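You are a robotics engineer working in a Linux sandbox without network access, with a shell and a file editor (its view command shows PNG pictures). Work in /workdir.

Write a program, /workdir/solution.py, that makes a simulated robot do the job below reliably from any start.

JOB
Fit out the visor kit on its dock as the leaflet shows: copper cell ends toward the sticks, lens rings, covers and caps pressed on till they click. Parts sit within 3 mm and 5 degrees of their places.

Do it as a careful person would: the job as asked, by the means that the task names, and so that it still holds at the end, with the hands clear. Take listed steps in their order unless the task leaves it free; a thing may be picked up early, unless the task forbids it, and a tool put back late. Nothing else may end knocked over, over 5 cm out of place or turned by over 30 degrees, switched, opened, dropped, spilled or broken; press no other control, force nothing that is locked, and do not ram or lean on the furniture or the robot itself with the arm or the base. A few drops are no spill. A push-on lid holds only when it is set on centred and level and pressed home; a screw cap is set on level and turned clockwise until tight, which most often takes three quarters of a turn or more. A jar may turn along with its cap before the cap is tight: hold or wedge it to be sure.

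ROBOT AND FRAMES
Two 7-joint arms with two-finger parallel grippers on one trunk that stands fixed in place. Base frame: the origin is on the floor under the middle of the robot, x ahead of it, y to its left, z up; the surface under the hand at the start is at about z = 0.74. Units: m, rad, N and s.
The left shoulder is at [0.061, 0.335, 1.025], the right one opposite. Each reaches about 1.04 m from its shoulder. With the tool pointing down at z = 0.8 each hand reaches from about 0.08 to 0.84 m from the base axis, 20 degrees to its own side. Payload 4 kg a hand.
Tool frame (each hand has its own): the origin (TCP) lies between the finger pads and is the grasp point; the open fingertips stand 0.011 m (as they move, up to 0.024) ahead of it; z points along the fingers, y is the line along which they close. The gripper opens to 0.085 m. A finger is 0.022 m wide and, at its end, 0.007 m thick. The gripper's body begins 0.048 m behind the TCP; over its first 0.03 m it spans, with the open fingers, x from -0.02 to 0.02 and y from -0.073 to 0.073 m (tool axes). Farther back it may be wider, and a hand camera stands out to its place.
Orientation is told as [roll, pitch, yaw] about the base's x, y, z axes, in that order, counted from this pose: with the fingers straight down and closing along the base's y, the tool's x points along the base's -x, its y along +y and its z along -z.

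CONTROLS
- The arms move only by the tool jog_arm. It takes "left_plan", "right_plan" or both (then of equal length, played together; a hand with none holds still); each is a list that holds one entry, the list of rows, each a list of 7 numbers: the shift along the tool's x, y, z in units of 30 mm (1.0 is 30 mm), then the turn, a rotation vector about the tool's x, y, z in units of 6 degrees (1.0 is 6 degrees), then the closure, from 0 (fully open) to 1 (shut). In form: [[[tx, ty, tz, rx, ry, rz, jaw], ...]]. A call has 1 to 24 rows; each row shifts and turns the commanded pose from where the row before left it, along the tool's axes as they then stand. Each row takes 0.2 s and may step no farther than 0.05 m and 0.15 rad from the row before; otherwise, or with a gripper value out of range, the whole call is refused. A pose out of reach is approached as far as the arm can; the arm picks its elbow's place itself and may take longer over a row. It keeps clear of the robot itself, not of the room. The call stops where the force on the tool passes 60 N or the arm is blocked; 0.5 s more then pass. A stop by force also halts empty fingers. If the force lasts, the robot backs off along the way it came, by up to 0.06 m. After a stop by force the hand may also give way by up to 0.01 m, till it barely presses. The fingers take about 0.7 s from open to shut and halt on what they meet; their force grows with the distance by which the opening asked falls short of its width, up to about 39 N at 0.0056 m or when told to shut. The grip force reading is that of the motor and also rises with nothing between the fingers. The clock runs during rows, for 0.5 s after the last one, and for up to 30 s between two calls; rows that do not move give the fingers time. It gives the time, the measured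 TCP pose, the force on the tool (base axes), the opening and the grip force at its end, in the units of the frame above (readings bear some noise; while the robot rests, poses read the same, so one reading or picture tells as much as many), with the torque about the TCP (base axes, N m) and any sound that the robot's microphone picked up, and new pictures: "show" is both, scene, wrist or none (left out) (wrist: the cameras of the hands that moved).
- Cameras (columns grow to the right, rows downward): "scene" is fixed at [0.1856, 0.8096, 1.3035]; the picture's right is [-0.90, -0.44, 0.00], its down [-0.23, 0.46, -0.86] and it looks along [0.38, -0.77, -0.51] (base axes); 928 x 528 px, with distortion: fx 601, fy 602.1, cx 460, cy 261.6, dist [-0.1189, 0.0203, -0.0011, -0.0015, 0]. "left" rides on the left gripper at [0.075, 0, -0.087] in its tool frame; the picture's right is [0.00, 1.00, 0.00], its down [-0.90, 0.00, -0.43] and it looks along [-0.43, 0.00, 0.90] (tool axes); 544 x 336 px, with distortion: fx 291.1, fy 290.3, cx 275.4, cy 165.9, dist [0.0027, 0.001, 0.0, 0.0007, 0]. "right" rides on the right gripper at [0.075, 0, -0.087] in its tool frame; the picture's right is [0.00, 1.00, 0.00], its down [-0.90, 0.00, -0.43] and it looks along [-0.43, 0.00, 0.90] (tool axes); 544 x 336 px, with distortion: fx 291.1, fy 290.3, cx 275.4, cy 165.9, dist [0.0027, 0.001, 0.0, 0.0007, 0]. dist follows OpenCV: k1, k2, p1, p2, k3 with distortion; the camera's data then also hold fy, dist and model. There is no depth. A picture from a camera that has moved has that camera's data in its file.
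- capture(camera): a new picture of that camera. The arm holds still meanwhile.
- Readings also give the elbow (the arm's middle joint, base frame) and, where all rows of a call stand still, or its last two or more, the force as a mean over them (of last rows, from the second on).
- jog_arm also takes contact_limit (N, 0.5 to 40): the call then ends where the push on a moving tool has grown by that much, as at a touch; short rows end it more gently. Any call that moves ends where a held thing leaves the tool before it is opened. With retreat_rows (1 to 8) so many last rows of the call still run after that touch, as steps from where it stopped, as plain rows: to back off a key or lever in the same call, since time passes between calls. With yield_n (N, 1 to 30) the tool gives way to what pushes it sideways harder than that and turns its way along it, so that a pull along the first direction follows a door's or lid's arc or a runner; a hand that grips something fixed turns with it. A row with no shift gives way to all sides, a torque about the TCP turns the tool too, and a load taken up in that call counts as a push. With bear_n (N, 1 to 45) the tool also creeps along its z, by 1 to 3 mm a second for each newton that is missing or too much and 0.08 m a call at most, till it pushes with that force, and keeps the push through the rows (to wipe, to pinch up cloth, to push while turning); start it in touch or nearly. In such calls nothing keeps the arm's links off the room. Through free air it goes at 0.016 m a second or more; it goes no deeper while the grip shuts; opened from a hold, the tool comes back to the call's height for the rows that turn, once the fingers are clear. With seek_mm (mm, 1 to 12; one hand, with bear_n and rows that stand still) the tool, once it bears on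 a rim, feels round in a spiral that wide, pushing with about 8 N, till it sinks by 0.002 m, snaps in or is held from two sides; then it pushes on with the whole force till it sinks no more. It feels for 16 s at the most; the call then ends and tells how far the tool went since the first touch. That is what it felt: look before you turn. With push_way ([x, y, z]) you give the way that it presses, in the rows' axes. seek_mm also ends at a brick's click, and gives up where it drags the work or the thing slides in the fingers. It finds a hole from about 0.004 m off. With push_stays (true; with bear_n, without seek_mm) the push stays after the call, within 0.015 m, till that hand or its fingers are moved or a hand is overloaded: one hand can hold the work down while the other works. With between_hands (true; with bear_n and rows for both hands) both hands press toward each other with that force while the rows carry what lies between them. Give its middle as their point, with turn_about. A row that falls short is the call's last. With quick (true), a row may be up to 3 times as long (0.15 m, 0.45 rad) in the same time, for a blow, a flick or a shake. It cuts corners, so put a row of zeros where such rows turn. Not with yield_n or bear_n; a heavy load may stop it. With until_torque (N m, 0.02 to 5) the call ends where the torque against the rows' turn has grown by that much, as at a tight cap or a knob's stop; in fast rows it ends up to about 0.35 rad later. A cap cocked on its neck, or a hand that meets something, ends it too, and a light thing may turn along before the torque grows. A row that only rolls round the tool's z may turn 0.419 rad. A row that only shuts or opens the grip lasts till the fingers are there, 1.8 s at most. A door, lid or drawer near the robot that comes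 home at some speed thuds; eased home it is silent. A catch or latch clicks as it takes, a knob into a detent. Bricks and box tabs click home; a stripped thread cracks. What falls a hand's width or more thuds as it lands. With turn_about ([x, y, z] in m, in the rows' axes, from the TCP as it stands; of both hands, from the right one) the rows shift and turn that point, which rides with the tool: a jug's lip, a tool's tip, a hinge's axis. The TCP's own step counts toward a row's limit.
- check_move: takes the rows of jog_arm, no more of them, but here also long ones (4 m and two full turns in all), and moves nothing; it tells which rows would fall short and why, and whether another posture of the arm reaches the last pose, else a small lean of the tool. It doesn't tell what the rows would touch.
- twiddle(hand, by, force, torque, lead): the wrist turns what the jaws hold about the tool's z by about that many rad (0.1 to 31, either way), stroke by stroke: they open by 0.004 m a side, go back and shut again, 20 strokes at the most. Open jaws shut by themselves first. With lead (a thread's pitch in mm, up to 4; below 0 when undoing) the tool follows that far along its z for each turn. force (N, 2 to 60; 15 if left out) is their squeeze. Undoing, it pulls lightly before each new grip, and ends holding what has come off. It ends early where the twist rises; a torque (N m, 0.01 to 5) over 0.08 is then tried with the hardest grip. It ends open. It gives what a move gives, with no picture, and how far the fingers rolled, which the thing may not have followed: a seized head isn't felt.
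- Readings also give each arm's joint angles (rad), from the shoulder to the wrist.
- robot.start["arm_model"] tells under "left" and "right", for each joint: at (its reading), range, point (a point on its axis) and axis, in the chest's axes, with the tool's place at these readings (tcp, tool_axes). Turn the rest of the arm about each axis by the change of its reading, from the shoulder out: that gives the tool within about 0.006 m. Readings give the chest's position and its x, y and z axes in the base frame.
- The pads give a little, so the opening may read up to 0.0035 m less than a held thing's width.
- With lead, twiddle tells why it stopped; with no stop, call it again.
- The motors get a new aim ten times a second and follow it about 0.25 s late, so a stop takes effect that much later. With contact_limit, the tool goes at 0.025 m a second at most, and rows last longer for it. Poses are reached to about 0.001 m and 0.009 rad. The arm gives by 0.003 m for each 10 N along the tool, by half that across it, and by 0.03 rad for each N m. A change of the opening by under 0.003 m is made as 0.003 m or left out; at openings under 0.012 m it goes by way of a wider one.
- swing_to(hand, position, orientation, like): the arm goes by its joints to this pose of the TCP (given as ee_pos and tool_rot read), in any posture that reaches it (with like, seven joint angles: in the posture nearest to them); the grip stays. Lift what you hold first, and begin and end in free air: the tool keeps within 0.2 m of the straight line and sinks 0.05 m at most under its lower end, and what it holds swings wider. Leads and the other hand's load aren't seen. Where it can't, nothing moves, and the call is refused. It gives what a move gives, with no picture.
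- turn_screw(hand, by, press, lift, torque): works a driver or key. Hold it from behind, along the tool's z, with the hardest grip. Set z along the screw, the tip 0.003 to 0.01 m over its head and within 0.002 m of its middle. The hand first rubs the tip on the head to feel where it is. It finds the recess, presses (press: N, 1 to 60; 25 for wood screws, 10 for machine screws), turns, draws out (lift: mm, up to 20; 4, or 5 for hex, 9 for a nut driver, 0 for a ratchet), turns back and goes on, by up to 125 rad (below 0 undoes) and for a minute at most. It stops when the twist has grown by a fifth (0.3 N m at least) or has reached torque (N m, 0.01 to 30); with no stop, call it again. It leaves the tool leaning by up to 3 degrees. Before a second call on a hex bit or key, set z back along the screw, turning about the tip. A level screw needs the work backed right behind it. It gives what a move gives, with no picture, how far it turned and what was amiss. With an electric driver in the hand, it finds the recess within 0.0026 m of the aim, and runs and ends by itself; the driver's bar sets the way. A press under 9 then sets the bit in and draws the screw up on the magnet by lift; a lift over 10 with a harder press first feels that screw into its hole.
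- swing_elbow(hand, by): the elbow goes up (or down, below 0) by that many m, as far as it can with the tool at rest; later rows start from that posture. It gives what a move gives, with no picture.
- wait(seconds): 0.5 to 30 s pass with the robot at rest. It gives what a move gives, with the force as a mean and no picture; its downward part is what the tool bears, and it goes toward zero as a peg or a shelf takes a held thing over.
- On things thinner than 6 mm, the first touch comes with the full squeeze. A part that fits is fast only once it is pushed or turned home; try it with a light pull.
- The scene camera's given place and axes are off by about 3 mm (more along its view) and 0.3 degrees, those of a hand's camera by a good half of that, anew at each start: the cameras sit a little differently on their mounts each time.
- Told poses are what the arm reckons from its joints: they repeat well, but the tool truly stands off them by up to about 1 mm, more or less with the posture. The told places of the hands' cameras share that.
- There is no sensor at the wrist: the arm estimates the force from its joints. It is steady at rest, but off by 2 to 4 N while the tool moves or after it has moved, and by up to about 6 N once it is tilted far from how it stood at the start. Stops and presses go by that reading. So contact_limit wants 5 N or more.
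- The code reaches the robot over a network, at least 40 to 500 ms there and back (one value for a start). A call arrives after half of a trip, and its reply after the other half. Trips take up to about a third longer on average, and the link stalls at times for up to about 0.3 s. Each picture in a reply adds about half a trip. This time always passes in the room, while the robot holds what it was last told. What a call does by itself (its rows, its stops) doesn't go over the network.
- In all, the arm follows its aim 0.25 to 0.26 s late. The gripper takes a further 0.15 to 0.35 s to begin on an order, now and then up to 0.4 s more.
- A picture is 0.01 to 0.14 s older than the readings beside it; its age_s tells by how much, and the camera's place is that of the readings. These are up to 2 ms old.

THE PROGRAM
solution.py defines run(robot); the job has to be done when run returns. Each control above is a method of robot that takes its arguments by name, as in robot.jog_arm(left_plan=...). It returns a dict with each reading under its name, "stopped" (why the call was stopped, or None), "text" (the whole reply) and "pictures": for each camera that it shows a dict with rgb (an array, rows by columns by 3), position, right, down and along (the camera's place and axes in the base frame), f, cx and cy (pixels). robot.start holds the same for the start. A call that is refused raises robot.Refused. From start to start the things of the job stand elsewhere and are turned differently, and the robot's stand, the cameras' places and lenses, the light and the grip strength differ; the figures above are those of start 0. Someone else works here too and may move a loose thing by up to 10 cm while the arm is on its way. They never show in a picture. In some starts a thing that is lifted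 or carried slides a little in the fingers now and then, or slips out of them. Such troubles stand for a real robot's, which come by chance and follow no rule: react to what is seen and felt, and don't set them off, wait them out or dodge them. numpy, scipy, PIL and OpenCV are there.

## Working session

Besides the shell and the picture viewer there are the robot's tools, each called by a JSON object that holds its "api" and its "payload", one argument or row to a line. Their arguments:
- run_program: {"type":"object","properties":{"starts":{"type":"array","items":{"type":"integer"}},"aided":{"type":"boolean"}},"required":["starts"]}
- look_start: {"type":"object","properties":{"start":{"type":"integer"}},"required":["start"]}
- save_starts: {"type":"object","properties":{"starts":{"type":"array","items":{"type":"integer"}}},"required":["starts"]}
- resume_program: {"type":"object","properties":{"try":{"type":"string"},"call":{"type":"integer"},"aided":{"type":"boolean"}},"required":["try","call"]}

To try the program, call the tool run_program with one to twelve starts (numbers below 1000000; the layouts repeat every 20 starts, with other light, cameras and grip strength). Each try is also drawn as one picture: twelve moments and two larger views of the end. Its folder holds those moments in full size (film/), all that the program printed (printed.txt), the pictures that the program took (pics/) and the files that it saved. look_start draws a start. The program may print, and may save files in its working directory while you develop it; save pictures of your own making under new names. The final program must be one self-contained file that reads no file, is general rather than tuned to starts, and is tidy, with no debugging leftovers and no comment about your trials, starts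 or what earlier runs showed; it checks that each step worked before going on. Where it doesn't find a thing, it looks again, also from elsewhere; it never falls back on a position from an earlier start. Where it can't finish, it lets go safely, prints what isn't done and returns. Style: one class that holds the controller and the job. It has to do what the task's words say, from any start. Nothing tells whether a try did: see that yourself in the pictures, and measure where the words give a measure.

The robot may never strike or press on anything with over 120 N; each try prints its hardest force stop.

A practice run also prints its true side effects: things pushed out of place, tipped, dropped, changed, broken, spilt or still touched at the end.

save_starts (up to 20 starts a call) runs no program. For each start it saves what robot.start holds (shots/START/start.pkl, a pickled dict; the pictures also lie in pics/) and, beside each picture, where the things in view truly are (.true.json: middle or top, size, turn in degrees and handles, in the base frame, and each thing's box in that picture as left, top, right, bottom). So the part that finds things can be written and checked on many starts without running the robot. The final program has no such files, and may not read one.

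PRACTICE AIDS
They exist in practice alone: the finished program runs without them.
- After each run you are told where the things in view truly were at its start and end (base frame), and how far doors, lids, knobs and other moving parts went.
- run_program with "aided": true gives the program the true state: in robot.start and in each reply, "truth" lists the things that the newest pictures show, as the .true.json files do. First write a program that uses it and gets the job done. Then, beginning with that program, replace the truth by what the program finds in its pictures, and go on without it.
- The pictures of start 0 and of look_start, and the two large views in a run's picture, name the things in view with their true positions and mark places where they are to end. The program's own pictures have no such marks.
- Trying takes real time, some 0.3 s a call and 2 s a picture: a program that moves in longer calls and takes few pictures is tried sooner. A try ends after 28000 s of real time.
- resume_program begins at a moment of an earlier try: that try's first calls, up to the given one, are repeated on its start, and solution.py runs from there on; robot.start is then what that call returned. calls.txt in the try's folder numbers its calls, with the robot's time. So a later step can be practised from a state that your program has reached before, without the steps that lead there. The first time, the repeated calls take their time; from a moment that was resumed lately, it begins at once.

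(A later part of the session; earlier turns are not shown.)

View /workdir/v/a.png

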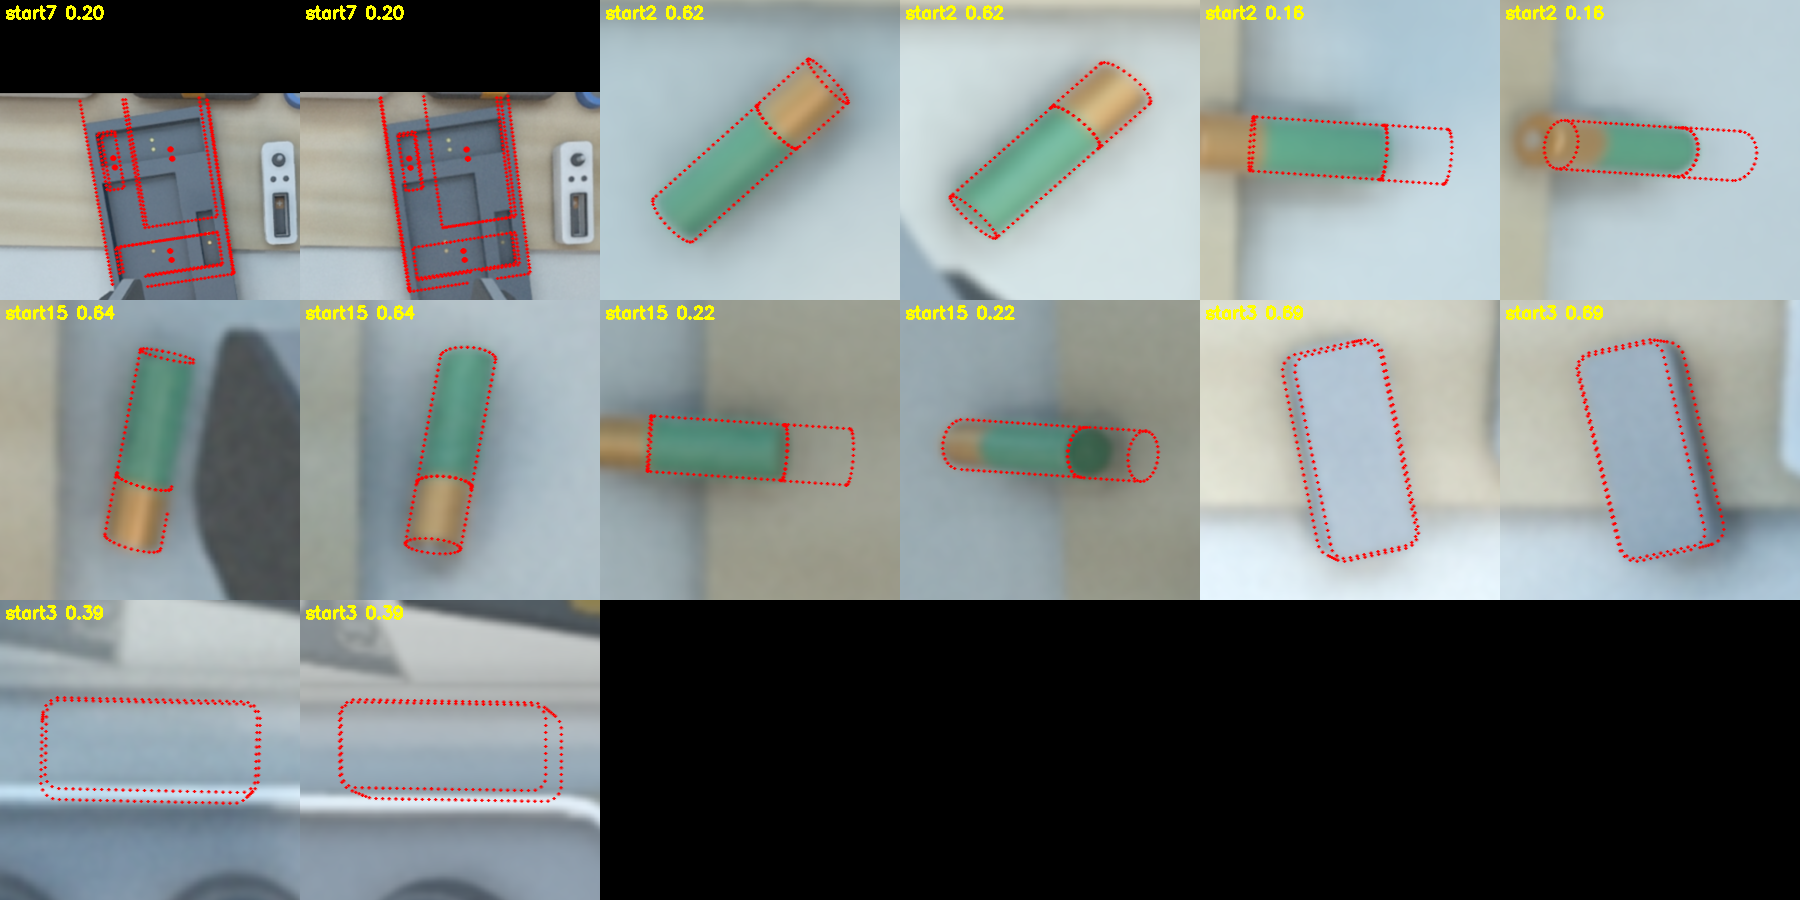

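```bash
cd /workdir && ls && wc -l src/*
```

```text
ba.py
both.sh
build.py
cam.py
close.py
collect.py
colours.pkl
det.py
dims.py
dv.py
e1.py
e2.py
ed.py
kin.py
lib.py
mounts.pkl
offline.py
pics
poses.pkl
resume.py
runs
shots
show.py
solution.py
src
start0
t.py
tab.py
v
vw.py
x1.py
x2.py
   16 src/a_head.py
   96 src/b_models.py
  308 src/c_geo.py
   76 src/d_parts.py
  166 src/e_find.py
  565 src/f_job.py
   17 src/r_state.py
   27 src/z_aided.py
   28 src/z_debug.py
 1299 total
```

```bash
cd /workdir && cat src/a_head.py src/b_models.py
```

```text
"""Fits out the visor kit on its dock.

Every part has a small solid model. The models are found in the hand cameras' pictures, fitted
to the edges seen there, and used to plan grips that touch nothing else.
"""
from functools import lru_cache
from itertools import product
from types import SimpleNamespace as Record

import cv2
import numpy as np
from scipy.spatial import ConvexHull
from scipy.spatial.transform import Rotation

MM = 0.001
UP = np.array([0.0, 0.0, 1.0])
TABLE_TOP = 0.74
WIDE_OPEN = 0.0853
HANDS = {"left": 1, "right": -1}
POINTING_DOWN = np.diag([-1.0, 1.0, -1.0])

# A model is a list of upright prisms, in mm from the middle of the thing's foot: (role, colour,
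# x, y, half width, half length, corner radius, bottom, top, chamfer below, chamfer above).
SOLID, POCKET, MARK, PAINT = 1, -1, 0, 2
BAYS = ((0, 22, 89.3, 47.1), (0, -53, 36, 11), (-130, 0, 21.2, 66.2), (130, 0, 21.2, 66.2))
PRISMS = {
    "board": [(SOLID, "wood", 0, 0, 370, 150, 0, 0, 9, 0, 0),
              *[(SOLID, "wood", x, y, 11, 3, 0, 9, 21, 0, 0) for x in (-325, 325) for y in (-6, -37)]],
    "dock": [(SOLID, "dark", 0, 0, 164.8, 78, 0, 0, 23, 1.3, 0),
             *[(POCKET, "dark", *bay, 0, 13, 23, 0, 0) for bay in BAYS],
             *[(MARK, "gold", x + d, y, 1.9, 1.9, 1.9, 13.8, 13.8, 0, 0) for x, y, _, _ in BAYS for d in (-6, 6)]],
    "visor": [(SOLID, "white", 0, 0, 88.1, 46.1, 22.5, 0, 54.3, 7, 0),
              (POCKET, "grey", 0, 0, 84.3, 42.4, 18.6, 45, 54.3, 0, 0),
              *[(SOLID, "dark", x, 2, 23.8, 23.8, 23.8, 46.4, 47, 0, 0) for x in (-32, 32)],
              *[(SOLID, "dark", x, 2, 20, 20, 20, 47, 56, 0, 0) for x in (-32, 32)],
              (PAINT, "orange", 0, -27, 7, 7, 7, 45, 45, 0, 0)],
    "pad": [(SOLID, "dark", 0, 0, 88, 46, 22.6, 8, 25.5, 0, 3.6),
            (SOLID, "dark", 0, 0, 83.3, 41.8, 17.2, 0, 8, 0, 0),
            (POCKET, "dark", 0, 0, 73.1, 31.2, 7.2, 0, 25.5, 0, 2.5),
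            (MARK, "orange", 0, -38.4, 15, 7.4, 0, 25.2, 25.2, 0, 0)],
    "wand": [(SOLID, "white", 0, 0, 19.85, 64.8, 8.1, 0, 20.1, 3.8, 0.3),
             (SOLID, "dark", 0, -28, 10.6, 28.8, 4, 21, 25.6, 0, 2),
             (POCKET, "dark", 0, -28, 8.7, 26.7, 0, 7.5, 25.6, 0, 0),
             (MARK, "dark", 0, 42, 8.8, 8.8, 8.8, 20.9, 20.9, 0, 0),
             *[(MARK, "dark", x, 18, 3.8, 3.8, 3.8, 20.9, 20.9, 0, 0) for x in (-8, 8)],
             (SOLID, "steel", 0, 42, 2.9, 2.9, 2.9, 22, 30.5, 0, 0)],
    "cell": [(SOLID, "green", 0, 0, 6.8, 6.8, 6.8, 0, 32.7, 0, 0),
             (SOLID, "orange", 0, 0, 6.9, 6.9, 6.9, 32.7, 48.6, 0, 0)],
    "cover": [(SOLID, "grey", 0, 0, 13.9, 32, 5.2, 0, 11.9, 0, 1.2),
              (MARK, "grey", 0, 0, 12.9, 31, 4.2, 11.7, 11.7, 0, 0),
              (POCKET, "grey", 0, 0, 11.4, 29.5, 2.7, 0, 9.5, 0, 0)],
    "cap": [(SOLID, "teal", 0, 0, 9.45, 9.45, 9.45, 0, 13.6, 0.7, 1.9),
            (POCKET, "teal", 0, 0, 3.2, 3.2, 3.2, 0, 10, 0, 0)],
    "ring": [(SOLID, "tint", 0, 0, 24.4, 24.4, 24.4, 0, 13.5, 0, 0.9),
             (POCKET, "glass", 0, 0, 17.3, 17.3, 17.3, 0, 13.5, 0, 0),
             (POCKET, "glass", 0, 0, 20.4, 20.4, 20.4, 0, 10.5, 0, 0)],
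    "pack": [(SOLID, "yellow", 0, 0, 34.9, 10, 4.2, 0, 48.5, 3, 1.5),
             *[(MARK, "dot", x, 0, 1.3, 1.3, 1.3, 48.7, 48.7, 0, 0) for x in (-12, -4, 4, 12)]],
    "jaws": [(SOLID, "dark", 0, 18.6, 10.9, 30, 5.1, *z, 0.01, 0.01) for z in ((42.62, 49.27), (-49.27, -42.62))],
    "slab": [(SOLID, "grey", 0, 0, 2000, 2000, 0, -500, 0, 0, 0)],
    "leaflet": [(SOLID, "grey", 0, 40, 265, 40, 0, 0, 310, 0, 0)],
    "hand": [(SOLID, "dark", 20, 0, 90, 75, 40, -20, 450, 0, 0)],
}
ROUND = ("cell", "cap", "ring")

# How a colour shows, as the logarithms of red over green, blue over green and brightness over
# the picture's white: (middle, leeway).
COLOURS = {
    "blue": ((-0.58, 0.57, -0.5), (0.3, 0.25, 0.9)), "red": ((0.75, 0, -0.6), (0.4, 0.25, 0.9)),
    "teal": ((-1.05, 0.07, -0.5), (0.45, 0.22, 0.9)), "green": ((-0.68, -0.28, -0.6), (0.32, 0.2, 0.9)),
    "orange": ((0.32, -0.72, -0.4), (0.22, 0.4, 0.9)), "yellow": ((0.06, -0.83, -0.2), (0.18, 0.33, 0.9)),
    "wood": ((0.03, -0.17, -0.2), (0.16, 0.13, 0.6)), "white": ((-0.11, 0.06, 0.15), (0.2, 0.17, 0.45)),
    "grey": ((-0.18, 0.12, -0.5), (0.2, 0.17, 0.42)), "dark": ((-0.18, 0.15, -1.25), (0.28, 0.22, 0.6)),
}

# How far a fit may shift (m) and turn (rad) a thing along the base's axes.
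LOOSE = (0.005, 0.005, 0.005, 0.1, 0.1, 0.1)
LEVEL = (0.005, 0.005, 0.0003, 0.003, 0.003, 0.15)

# How things may lie, as turns in degrees: the ways to expect, and those left by a fall.
FLAT, OVER, ON_SIDE, ON_END = (0, 0, 0), (180, 0, 0), (-90, 0, 0), (0, 90, 0)
USUAL = {"cell": [ON_SIDE], "cap": [FLAT, ON_SIDE, OVER], "pack": [FLAT, ON_SIDE, ON_END]}
FALLEN = {"cell": [FLAT, OVER], "ring": [OVER, ON_SIDE], "cover": [OVER, ON_END], "pad": [OVER],
          "wand": [ON_END, (0, -90, 0), OVER]}

# Where a part is gripped as it normally lies, in mm: (x, y, height of the fingertips,
# direction of closing in degrees, width, how much that grip is disliked).
GRIPS = {
    "visor": [(x, 2, 48.3, 0, 40, 0) for x in (-32, 32)],
    "pad": [(0, -38.5, 12, 90, 15, 0), (0, 38.5, 12, 90, 15, 0), (80.5, 0, 11, 0, 15, 0.6), (-80.5, 0, 11, 0, 15, 0.6)],
    "wand": [(0, y, 12, 0, 40, abs(y) / 100) for y in (-10, -25, -38, -50)],
    "cell": [(0, y, 4.2, 0, 14, abs(y) / 25) for y in (0, -7, 7, -14, 14)],
    "cover": [(0, y, 2.5, 0, 28, abs(y) / 25) for y in (0, -7, 7, -14, 14)] + [(0, 0, 2.5, 90, 64, 1)],
    "cap": [(0, 0, 3, angle, 19, 0) for angle in range(0, 180, 15)],
    "ring": [(0, 0, 3, angle, 49, 0) for angle in range(0, 180, 15)],
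    "pack": [(x, 0, z, 90, 20, abs(x) / 30 + (z - 30) / 20) for x in (0, -12, 12) for z in (30, 37)]
            + [(0, 0, 28, 0, 70, 0.4)],
}

# The leaflet's steps: (part, the kind of thing that takes it, the seats on that in mm,
# how deep it goes in, whether it clicks).
STEPS = [
    ("visor", "dock", [(0, 22, 13.5)], 10, False),
    ("blue ring", "visor", [(-32, 2, 49.2)], 8, True),
    ("red ring", "visor", [(32, 2, 49.2)], 8, True),
    ("pad", "visor", [(0, 0, 46.3)], 10, False),
    ("wand", "dock", [(-130, 0, 13.5), (130, 0, 13.5)], 10, False),
    ("cell", "wand", [(0, -28, 19.4)], 12, False),
    ("cover", "wand", [(0, -28, 20.2)], 6, True),
    ("cap", "wand", [(0, 42, 23.4)], 7, True),
    ("pack", "dock", [(0, -53, 13.5)], 10, False),
]
```

```bash
cd /workdir && cat src/c_geo.py src/d_parts.py
```

```text
def unit(v):
    return v / np.maximum(np.linalg.norm(v, axis=-1, keepdims=True), 1e-12)


def turn(vector):
    return Rotation.from_rotvec(vector).as_matrix()


def turn_vector(matrix):
    return Rotation.from_matrix(matrix[:3, :3]).as_rotvec()


def frame(position=(0, 0, 0), axes=np.eye(3)):
    pose = np.eye(4)
    pose[:3, :3], pose[:3, 3] = axes[:3, :3], position
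    return pose


def inverse(pose):
    return frame(-pose[:3, 3] @ pose[:3, :3], pose.T)


def carry(pose, points):
    return points @ pose[:3, :3].T + pose[:3, 3]


def outline(half_x, half_y, radius, spacing):
    """Evenly spaced points of a rounded rectangle, and their outward normals."""
    angles = np.radians(np.repeat(np.arange(4) * 90, 16) + np.tile(np.linspace(0, 90, 16), 4))
    normals = np.c_[np.cos(angles), np.sin(angles)]
    corners = np.repeat([(1, 1), (-1, 1), (-1, -1), (1, -1)], 16, axis=0)
    points = corners * (half_x - radius, half_y - radius) + radius * normals
    path = np.c_[points, normals][[*range(64), 0]]
    length = np.r_[0, np.cumsum(np.linalg.norm(np.diff(path[:, :2], axis=0), axis=1) + 1e-12)]
    count = 4 * max(2, round(length[-1] / spacing / 4))
    at = (np.arange(count) + 0.5) * length[-1] / count
    even = np.stack([np.interp(at, length, column) for column in path.T], axis=1)
    return even[:, :2], unit(even[:, 2:]), points, angles


def side_distances(prisms, points):
    """Signed distance of points to each prism's outline, seen from above."""
    x, y, half_x, half_y, radius = prisms.T[1:6]
    dx = np.abs(points[..., :1] - x) - half_x + radius
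    dy = np.abs(points[..., 1:2] - y) - half_y + radius
    return np.hypot(np.maximum(dx, 0), np.maximum(dy, 0)) + np.minimum(np.maximum(dx, dy), 0) - radius


def prism_distances(prisms, points):
    """Signed distance of points to each prism."""
    low, high, foot, head = prisms.T[6:]
    side = side_distances(prisms, points)
    under, over = low - points[..., 2:], points[..., 2:] - high
    end = np.maximum(under, over)
    box = np.hypot(np.maximum(side, 0), np.maximum(end, 0)) + np.minimum(np.maximum(side, end), 0)
    return np.maximum(box, (side + np.maximum(under + foot, over + head)) * 0.707)


def model_distance(model, points):
    """Signed distance of points, given in the model's frame, to its surface."""
    each = prism_distances(model.body, points)
    distance = each[..., 0]
    for k in range(1, len(model.body)):
        solid = model.body[k, 0] == SOLID
        distance = np.minimum(distance, each[..., k]) if solid else np.maximum(distance, -each[..., k])
    return distance


def prism_edges(prism, spacing, index):
    """Points on a prism's edges, as rows of place, tangent, the two faces' normals, and sharp or not."""
    role, x, y, half_x, half_y, radius, low, high, foot, head = prism
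    loops = [(head, high, 90, 45), (0, high - head, 45, 0)] if head else [(0, high, 90, 0)]
    if role != MARK:
        loops += [(0, low + foot, 0, -45), (foot, low, -45, -90)] if foot else [(0, low, 0, -90 * role)]
    for inset, z, *slopes in loops:
        grow = -inset * role
        flat, out, _, _ = outline(half_x + grow, half_y + grow, max(radius + grow, 0), spacing)
        ones = np.ones((len(flat), 1))
        faces = [np.c_[out * role * np.cos(s), ones * np.sin(s)] for s in np.radians(slopes)]
        sharp = abs(slopes[0] - slopes[1]) == 90
        yield np.c_[flat + (x, y), ones * z, -out[:, 1], out[:, 0], ones * 0, *faces, ones * sharp,
                    ones * index, out, ones * (max(slopes) > 0 and (role != POCKET or z > low)), ones*(inset>0), ones*(not sharp and inset==0)] #DEV
    if role == SOLID:
        _, _, flat, angles = outline(half_x, half_y, radius, spacing)
        ones = np.ones((len(flat), 1))
        limits = angles[::16].repeat(16)
        turned = [np.clip(angles + d, limits, limits + np.pi / 2) for d in np.radians([-3, 3])]
        faces = [np.c_[np.cos(a), np.sin(a), ones * 0] for a in turned]
        for z in np.arange(low + foot + spacing / 2, high - head, spacing):
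            yield np.c_[flat + (x, y), ones * z, ones * UP, *faces, ones * 0,
                        ones*index, np.cos(angles), np.sin(angles), ones*0.5, ones*0, ones*0] #DEV


def build_model(rows):
    prisms = np.array([(row[0], *(np.array(row[2:]) * MM)) for row in rows])
    body = prisms[np.isin(prisms[:, 0], (SOLID, POCKET))]
    low, high = body[:, 6].min(), body[:, 7].max()
    pockets = body[:, 0] == POCKET
    body[pockets, 6] -= 5 * MM * (body[pockets, 6] <= low)
    body[pockets, 7] += 5 * MM * (body[pockets, 7] >= prisms[0, 7] - 0.5 * MM)
    body[pockets, 8:] = 0
    spacing = np.clip(prisms[0, 3:5].sum() / 22, 1.5 * MM, 5 * MM)
    spacing = max(spacing, prisms[0, 3] / 40)
    return Record(prisms=prisms, body=body, colours=[row[1] for row in rows], middle=UP * (low + high) / 2,
                  half=np.r_[np.max(np.abs(body[:, 1:3]) + body[:, 3:5], axis=0), (high - low) / 2],
                  edges=np.vstack([e for i, prism in enumerate(prisms) if prism[0] != PAINT for e in prism_edges(prism, spacing, i)]))


MODELS = {kind: build_model(rows) for kind, rows in PRISMS.items()}


def distance_to(things, points, within=0.03):
    """Each point's distance to the nearest of the things, capped."""
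    nearest = np.full(len(points), within)
    for thing in things:
        local = carry(inverse(thing.pose), points)
        near = (np.abs(local - thing.model.middle) < thing.model.half + within).all(axis=1)
        if near.any():
            nearest[near] = np.minimum(nearest[near], model_distance(thing.model, local[near]))
    return nearest


def fingertip(opening):
    """How far the fingertips stand ahead of the TCP."""
    return np.sqrt(0.0575 ** 2 - (opening / 2 - 0.0057) ** 2) - 0.0327


def finger_boxes(opening):
    """Both fingers as boxes in the tool frame, (low corner, high corner) each; the pads come first."""
    y, tip = opening / 2, fingertip(opening)
    return np.array([((-x, min(y * side, (y + out) * side), tip - top), (x, max(y * side, (y + out) * side), tip - end))
                     for x, out, top, end in ((0.011, 0.0066, 0.0375, 0), (0.0075, 0.013, 0.045, 0.007),
                                              (0.0135, 0.022, 0.045, 0.034), (0.0135, 0.032, 0.07, 0.041))
                     for side in (1, -1)])


def wire_box(low, high, spacing):
    axes = [np.linspace(a, b, int(np.ceil((b - a) / spacing)) + 1) for a, b in zip(low, high)]
    points = np.stack(np.meshgrid(*axes), axis=-1).reshape(-1, 3)
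    return points[((points == low) | (points == high)).sum(axis=1) >= 2]


@lru_cache(maxsize=None)
def hand_points(opening):
    """Points on the hand in the tool frame, and the room that each should be left."""
    boxes = finger_boxes(opening)
    rim = outline(0.011, 0.01875, 0.005, 0.004)[0] + (0, fingertip(opening) - 0.01875)
    pads = [np.insert(rim, 1, y, axis=1) for y in boxes[:2, :, 1].ravel()]
    links = [wire_box(*box, 0.006) for box in boxes[2:]]
    body = [wire_box(low, high, 0.012) for low, high in np.array([
        ((-20, -68, -100), (20, 68, -52)), ((58, -25, -122), (107, 25, -77)),
        ((-56, -38, -135), (58, 38, -75)), ((-45, -45, -300), (45, 45, -135))]) * MM]
    points = np.vstack(pads + links + body)
    return points, np.interp(points[:, 2], (-0.075, -0.04), (6 * MM, 0))


def arm_angles(hand, tool):
    """The joint angles that give a tool pose with the elbow up; None if the arm would be strained."""
    side, upper, lower = HANDS[hand], 0.4208, 0.3144
    x, y, z = tool[:3, 3] - 0.3095 * tool[:3, 2] - (0.06, 0.33 * side, 1.025)
    bend = np.arccos(np.clip((x * x + y * y + z * z - upper ** 2 - lower ** 2) / (2 * upper * lower), -1, 1))
    lean = np.arctan2(np.hypot(x, y), z) - np.arctan2(lower * np.sin(bend), upper + lower * np.cos(bend))
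    heading = np.arctan2(y, x)
    ch, sh, cf, sf = np.cos(heading), np.sin(heading), np.cos(lean + bend), np.sin(lean + bend)
    wrist = np.array([[ch * cf, sh * cf, -sf], [-sh, ch, 0], [ch * sf, sh * sf, cf]]) @ tool[:3, :3] * (-1, -1, 1)
    angles = np.array([-side * heading, lean, 0, bend, side * np.arctan2(wrist[1, 2], wrist[0, 2]),
                       np.arccos(np.clip(wrist[2, 2], -1, 1)), side * np.arctan2(wrist[2, 1], -wrist[2, 0])])
    within = (angles > (-2, -0.1, -1, 0.25, -1.9, 0.3, -2.75)) & (angles < (2, 2, 1, 2.38, 1.9, 1.92, 2.75))
    return angles if within.all() else None


def between(start, end, twist=None, stride=0.04):
    """Poses on the straight way from start to end, each within one row of the one before.

    twist tells roughly how far, and so which way round, the tool is to roll."""
    change = start[:3, :3].T @ end[:3, :3]
    swing = unit(np.cross(UP, change[:, 2])) * np.arccos(np.clip(change[2, 2], -1, 1))
    roll = turn_vector(turn(-swing) @ change)[2]
    if twist is not None:
        roll += 2 * np.pi * round((twist - roll) / (2 * np.pi))
    shift = end[:3, 3] - start[:3, 3]
    count = int(max(np.linalg.norm(shift) / stride, np.hypot(roll, np.linalg.norm(swing)) / 0.135)) + 1
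    return [frame(start[:3, 3] + t * shift, start[:3, :3] @ turn(swing * t) @ turn(UP * roll * t))
            for t in np.arange(1, count + 1) / count]


def shifted(pose, shift):
    return frame(pose[:3, 3] + shift, pose)


def tilt_of(axis):
    return np.arccos(np.clip(axis[2], -1, 1))


def project(view, points):
    """Pixel places of points of the base frame."""
    local = (points - view.pose[:3, 3]) @ view.pose[:3, :3]
    x, y = np.moveaxis(local[..., :2] / np.maximum(local[..., 2:], 0.01), -1, 0)
    k1, k2, p1, p2 = view.dist[:4]
    r2 = x * x + y * y
    radial = 1 + k1 * np.minimum(r2, 2) + k2 * np.minimum(r2, 2) ** 2
    return np.stack([x * radial + 2 * p1 * x * y + p2 * (r2 + 2 * x * x),
                     y * radial + p1 * (r2 + 2 * y * y) + 2 * p2 * x * y], axis=-1) * view.focal + view.centre


def sample(image, pixels):
    grid = pixels.astype(np.float32)
    return cv2.remap(image, grid[..., 0], grid[..., 1], cv2.INTER_LINEAR, borderMode=cv2.BORDER_REPLICATE)


def in_sight(view, points, things, margin=1.2 * MM):
    """Which points are in the picture, and hidden neither by the fingers nor by the things."""
    pixels = project(view, points)
    seen = ((pixels > 4) & (pixels < np.array(view.image.shape[1::-1]) - 5)).all(axis=-1)
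    eye = view.pose[:3, 3]
    if view.fingers is not None:
        to_tool = inverse(view.tool)
        start = carry(to_tool, eye)
        rays = (carry(to_tool, points) - start)[:, None, None]
        hits = (view.fingers + np.array([[-margin], [margin]]) - start) / np.where(rays == 0, 1e-9, rays)
        enter, leave = hits.min(axis=2).max(axis=2), hits.max(axis=2).min(axis=2)
        seen &= ~((enter < leave) & (enter < 1)).any(axis=1)
    steps = np.geomspace(2 * MM, 0.13, 20)[:, None]
    rays = points[seen, None] + unit(eye - points[seen])[:, None] * steps
    seen[seen] = distance_to(things, rays.reshape(-1, 3), 0.0).reshape(-1, len(steps)).min(axis=1) > -0.25 * MM
    return seen


def visible_edges(view, model, pose, things=()):
    """The model's edge points that should show in the view."""
    edges = model.edges
    to_eye = carry(inverse(pose), view.pose[:3, 3]) - edges[:, :3]
    first, second = ((edges[:, k:k + 3] * to_eye).sum(axis=1) > 0 for k in (6, 9))
    edges = edges[(first != second) | (first & (edges[:, 12] > 0))]
    return edges[in_sight(view, carry(pose, edges[:, :3]), [Record(model=model, pose=pose), *things, *view.load])]


def find_edges(view, points, tangents, reach):
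    """Looks across each projected edge: its pixel normal, the offset of the edge seen, its strength."""
    pixels = project(view, points)
    along = unit(project(view, points + 0.2 * MM * tangents) - pixels)
    across = along[:, ::-1] * (1, -1)
    offsets = np.arange(-2 * np.ceil(reach) - 3, 2 * np.ceil(reach) + 4) / 2
    line = pixels[:, None] + offsets[:, None] * across[:, None]
    profile = sum(sample(view.image, line + k * along[:, None]) for k in (-1.2, 0, 1.2)) / 3
    slope = np.linalg.norm(profile[:, 2:] - profile[:, :-2], axis=-1)
    before, here, after = slope[:, :-2], slope[:, 1:-1], slope[:, 2:]
    merit = np.sqrt(here) * ((here >= before) & (here > after)) * np.exp(-(offsets[2:-2] / reach) ** 2)
    best = np.arange(len(points)), merit.argmax(axis=1)
    shift = (after[best] - before[best]) / np.maximum(2 * here[best] - before[best] - after[best], 1e-6) / 4
    strength = np.clip(here[best] / (4 * view.noise + 0.03 * profile.mean(axis=(1, 2))) - 0.5, 0, 1) * (merit[best] > 0)
    return across, offsets[2:-2][best[1]] + np.clip(shift, -0.25, 0.25), strength


def edge_rows(view, pose, edges, reach, pivot):
    """How each edge's pixel offset answers to a shift and a turn about the pivot, the offsets, their weights."""
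    points = carry(pose, edges[:, :3])
    across, offset, strength = find_edges(view, points, edges[:, 3:6] @ pose[:3, :3].T, reach)
    moved = project(view, points[:, None] + 0.1 * MM * np.eye(3)) - project(view, points)[:, None]
    by_shift = np.einsum("nkj,nj->nk", moved, across) / (0.1 * MM)
    return np.c_[by_shift, np.cross(points - pivot, by_shift)], offset, strength


def fit_pose(model, pose, views, spread, reaches=(6, 4, 3, 2, 1.5, 1.5), things=(), prior=None):
    """Moves the model onto the edges seen. spread: how far it may shift and turn along the base axes.

    Returns the pose and the share of its edges that were found."""
    prior = pose if prior is None else prior
    stiffness = np.diag(1 / np.array(spread, float) ** 2)
    share = 0.0
    for count, reach in enumerate(reaches):
        if count % 2 == 0:
            shown = [(view, visible_edges(view, model, pose, things)) for view in views]
        pivot = carry(pose, model.middle)
        rows = [edge_rows(view, pose, edges, reach, pivot) for view, edges in shown if len(edges)]
        if not rows:
            return pose, 0.0
        jacobian, offset, strength = (np.concatenate(column) for column in zip(*rows))
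        back = np.r_[carry(prior, model.middle) - pivot, turn_vector(prior[:3, :3] @ pose[:3, :3].T)]
        step = np.zeros(6)
        for scale in (reach, reach / 2, reach / 3):
            weight = strength / (1 + ((offset - jacobian @ step) / scale) ** 2) ** 2 / max(scale, 1) ** 2
            step = np.linalg.solve(jacobian.T * weight @ jacobian + stiffness,
                                   jacobian.T @ (weight * offset) + stiffness @ back)
        pose = frame(pivot + step[:3], turn(step[3:])) @ frame(-pivot) @ pose
        share = np.mean(strength * (np.abs(offset - jacobian @ step) < 0.9))
    return pose, share


CAMERA_IN_TOOL = frame((0.075, 0, -0.0872), turn([0, -0.44472, 0]) @ turn([0, 0, np.pi / 2]))


def make_view(picture, opening=None, mount=CAMERA_IN_TOOL):
    """A picture with its camera; a hand's camera also with the tool's pose and the fingers."""
    raw = picture["rgb"].astype(np.float32)
    image = cv2.GaussianBlur(raw, (0, 0), 0.7)
    axes = Rotation.from_matrix(np.array([picture[k] for k in ("right", "down", "along")]).T).as_matrix()
    tool = frame(picture["position"], axes) @ inverse(CAMERA_IN_TOOL)
    red, green, blue = np.log(image + 4).transpose(2, 0, 1)
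    light = np.log(image.mean(axis=2) + 4)
    return Record(image=image, pose=tool @ mount, tool=tool, load=[],
                  shades=np.dstack([red - green, blue - green, light - np.float32(np.percentile(light, 85))]),
                  noise=0.6 * np.median(np.linalg.norm(np.diff(image, axis=1), axis=-1)),
                  focal=np.array([picture["f"], picture.get("fy", picture["f"])]),
                  centre=np.array([picture["cx"], picture["cy"]]), dist=picture.get("dist", np.zeros(5)),
                  fingers=None if opening is None else finger_boxes(opening))


def new_thing(name, pose=None):
    kind = name.split()[-1]
    return Record(name=name, kind=kind, model=MODELS[kind], pose=pose, seat=None)


def own_up(kind):
    """The part's own axis that points up once it is fitted."""
    return np.array([0.0, -1.0, 0.0]) if kind == "cell" else UP


def middle_of(thing, pose=None):
    return carry(thing.pose if pose is None else pose, thing.model.middle)


def spun(thing, pose, vector):
    """A pose turned about the thing's middle."""
    middle = middle_of(thing, pose)
    return frame(middle, turn(vector)) @ frame(-middle) @ pose


def unrolled(part, pose):
    """A round part on its side, rolled about its axis till its y points down."""
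    if part.kind not in ROUND or abs(pose[2, 2]) > 0.707:
        return pose
    across = unit(np.cross(pose[:3, 2], UP))
    return frame(pose[:3, 3], np.c_[across, np.cross(pose[:3, 2], across), pose[:3, 2]])


def resting_frame(part, pose):
    """The frame under the part's middle whose z is the part's axis nearest to the vertical."""
    k = np.abs(pose[2, :3]).argmax()
    up = np.eye(3)[k] * np.sign(pose[2, k])
    across = np.eye(3)[int(k == 0)]
    axes = np.c_[across, np.cross(up, across), up]
    return pose @ frame(part.model.middle - up * part.model.half[k], axes)


def is_upright(part):
    return (part.pose[:3, :3] @ own_up(part.kind))[2] > 0.707


def grips_on(part):
    """Ways to hold the part as it lies: (dislike, the tool's pose in the part's frame, width)."""
    rest = inverse(part.pose) @ resting_frame(part, part.pose)
    sites, pitches = GRIPS[part.kind], (0, 10, 20, 30, 40)
    if not is_upright(part):
        size = 2 * np.abs(rest[:3, :3].T @ part.model.half) / MM
        lying = np.abs(own_up(part.kind) @ rest[:3, :3])
        angles = range(0, 180, 15) if part.kind in ROUND and abs(rest[2, 2]) > 0.5 else (0, 90)
        sites = [(0, 0, max(2, size[2] - 18) + lift, angle, size[int(angle == 90)], lift / 4 - size[int(angle == 90)] / 100)
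                 for angle in angles for lift in (0, 2.5) if lying[int(angle == 90)] < 0.5 and size[int(angle == 90)] < 75]
        pitches = (10, 20, 27, 34, 42, 50, 56)
    for (x, y, floor, angle, width, dislike), flip, pitch in product(sites, (0, 180), {*pitches, *-np.array(pitches)}):
        lean = np.radians(pitch)
        axes = turn(UP * np.radians(angle + 90 + flip)) @ POINTING_DOWN @ turn([0, lean, 0])
        pinch = np.array([x, y, floor + 6 * abs(np.sin(lean)) + 6 * np.cos(lean) + 5]) * MM
        yield dislike, rest @ frame(pinch - axes[:, 2] * (fingertip(width * MM) - 0.011), axes), width * MM


def seated_poses(kind, place):
    """The poses, in its host's frame, that a part may take at a seat."""
    if kind == "cell":
        return [frame(np.array(place) * MM, turn([-np.pi / 2, 0, 0])) @ frame(-MODELS[kind].middle)]
    step = 15 if kind in ROUND else 180 if kind in ("cover", "pack") else 360
    return [frame(np.array(place) * MM, turn(UP * np.radians(angle))) for angle in range(0, 360, step)]


def seat_error(part, pose, seat):
    """How far a pose is from a seat: the shift in the host's frame, and the angle."""
    local = inverse(seat.host.pose) @ pose
    shift = middle_of(part, local) - middle_of(part, seat.poses[0])
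    if part.kind in ROUND:
        return shift, np.arccos(np.clip(local[:3, 2] @ seat.poses[0][:3, 2], -1, 1))
    return shift, min(np.linalg.norm(turn_vector(inverse(goal) @ local)) for goal in seat.poses)
```

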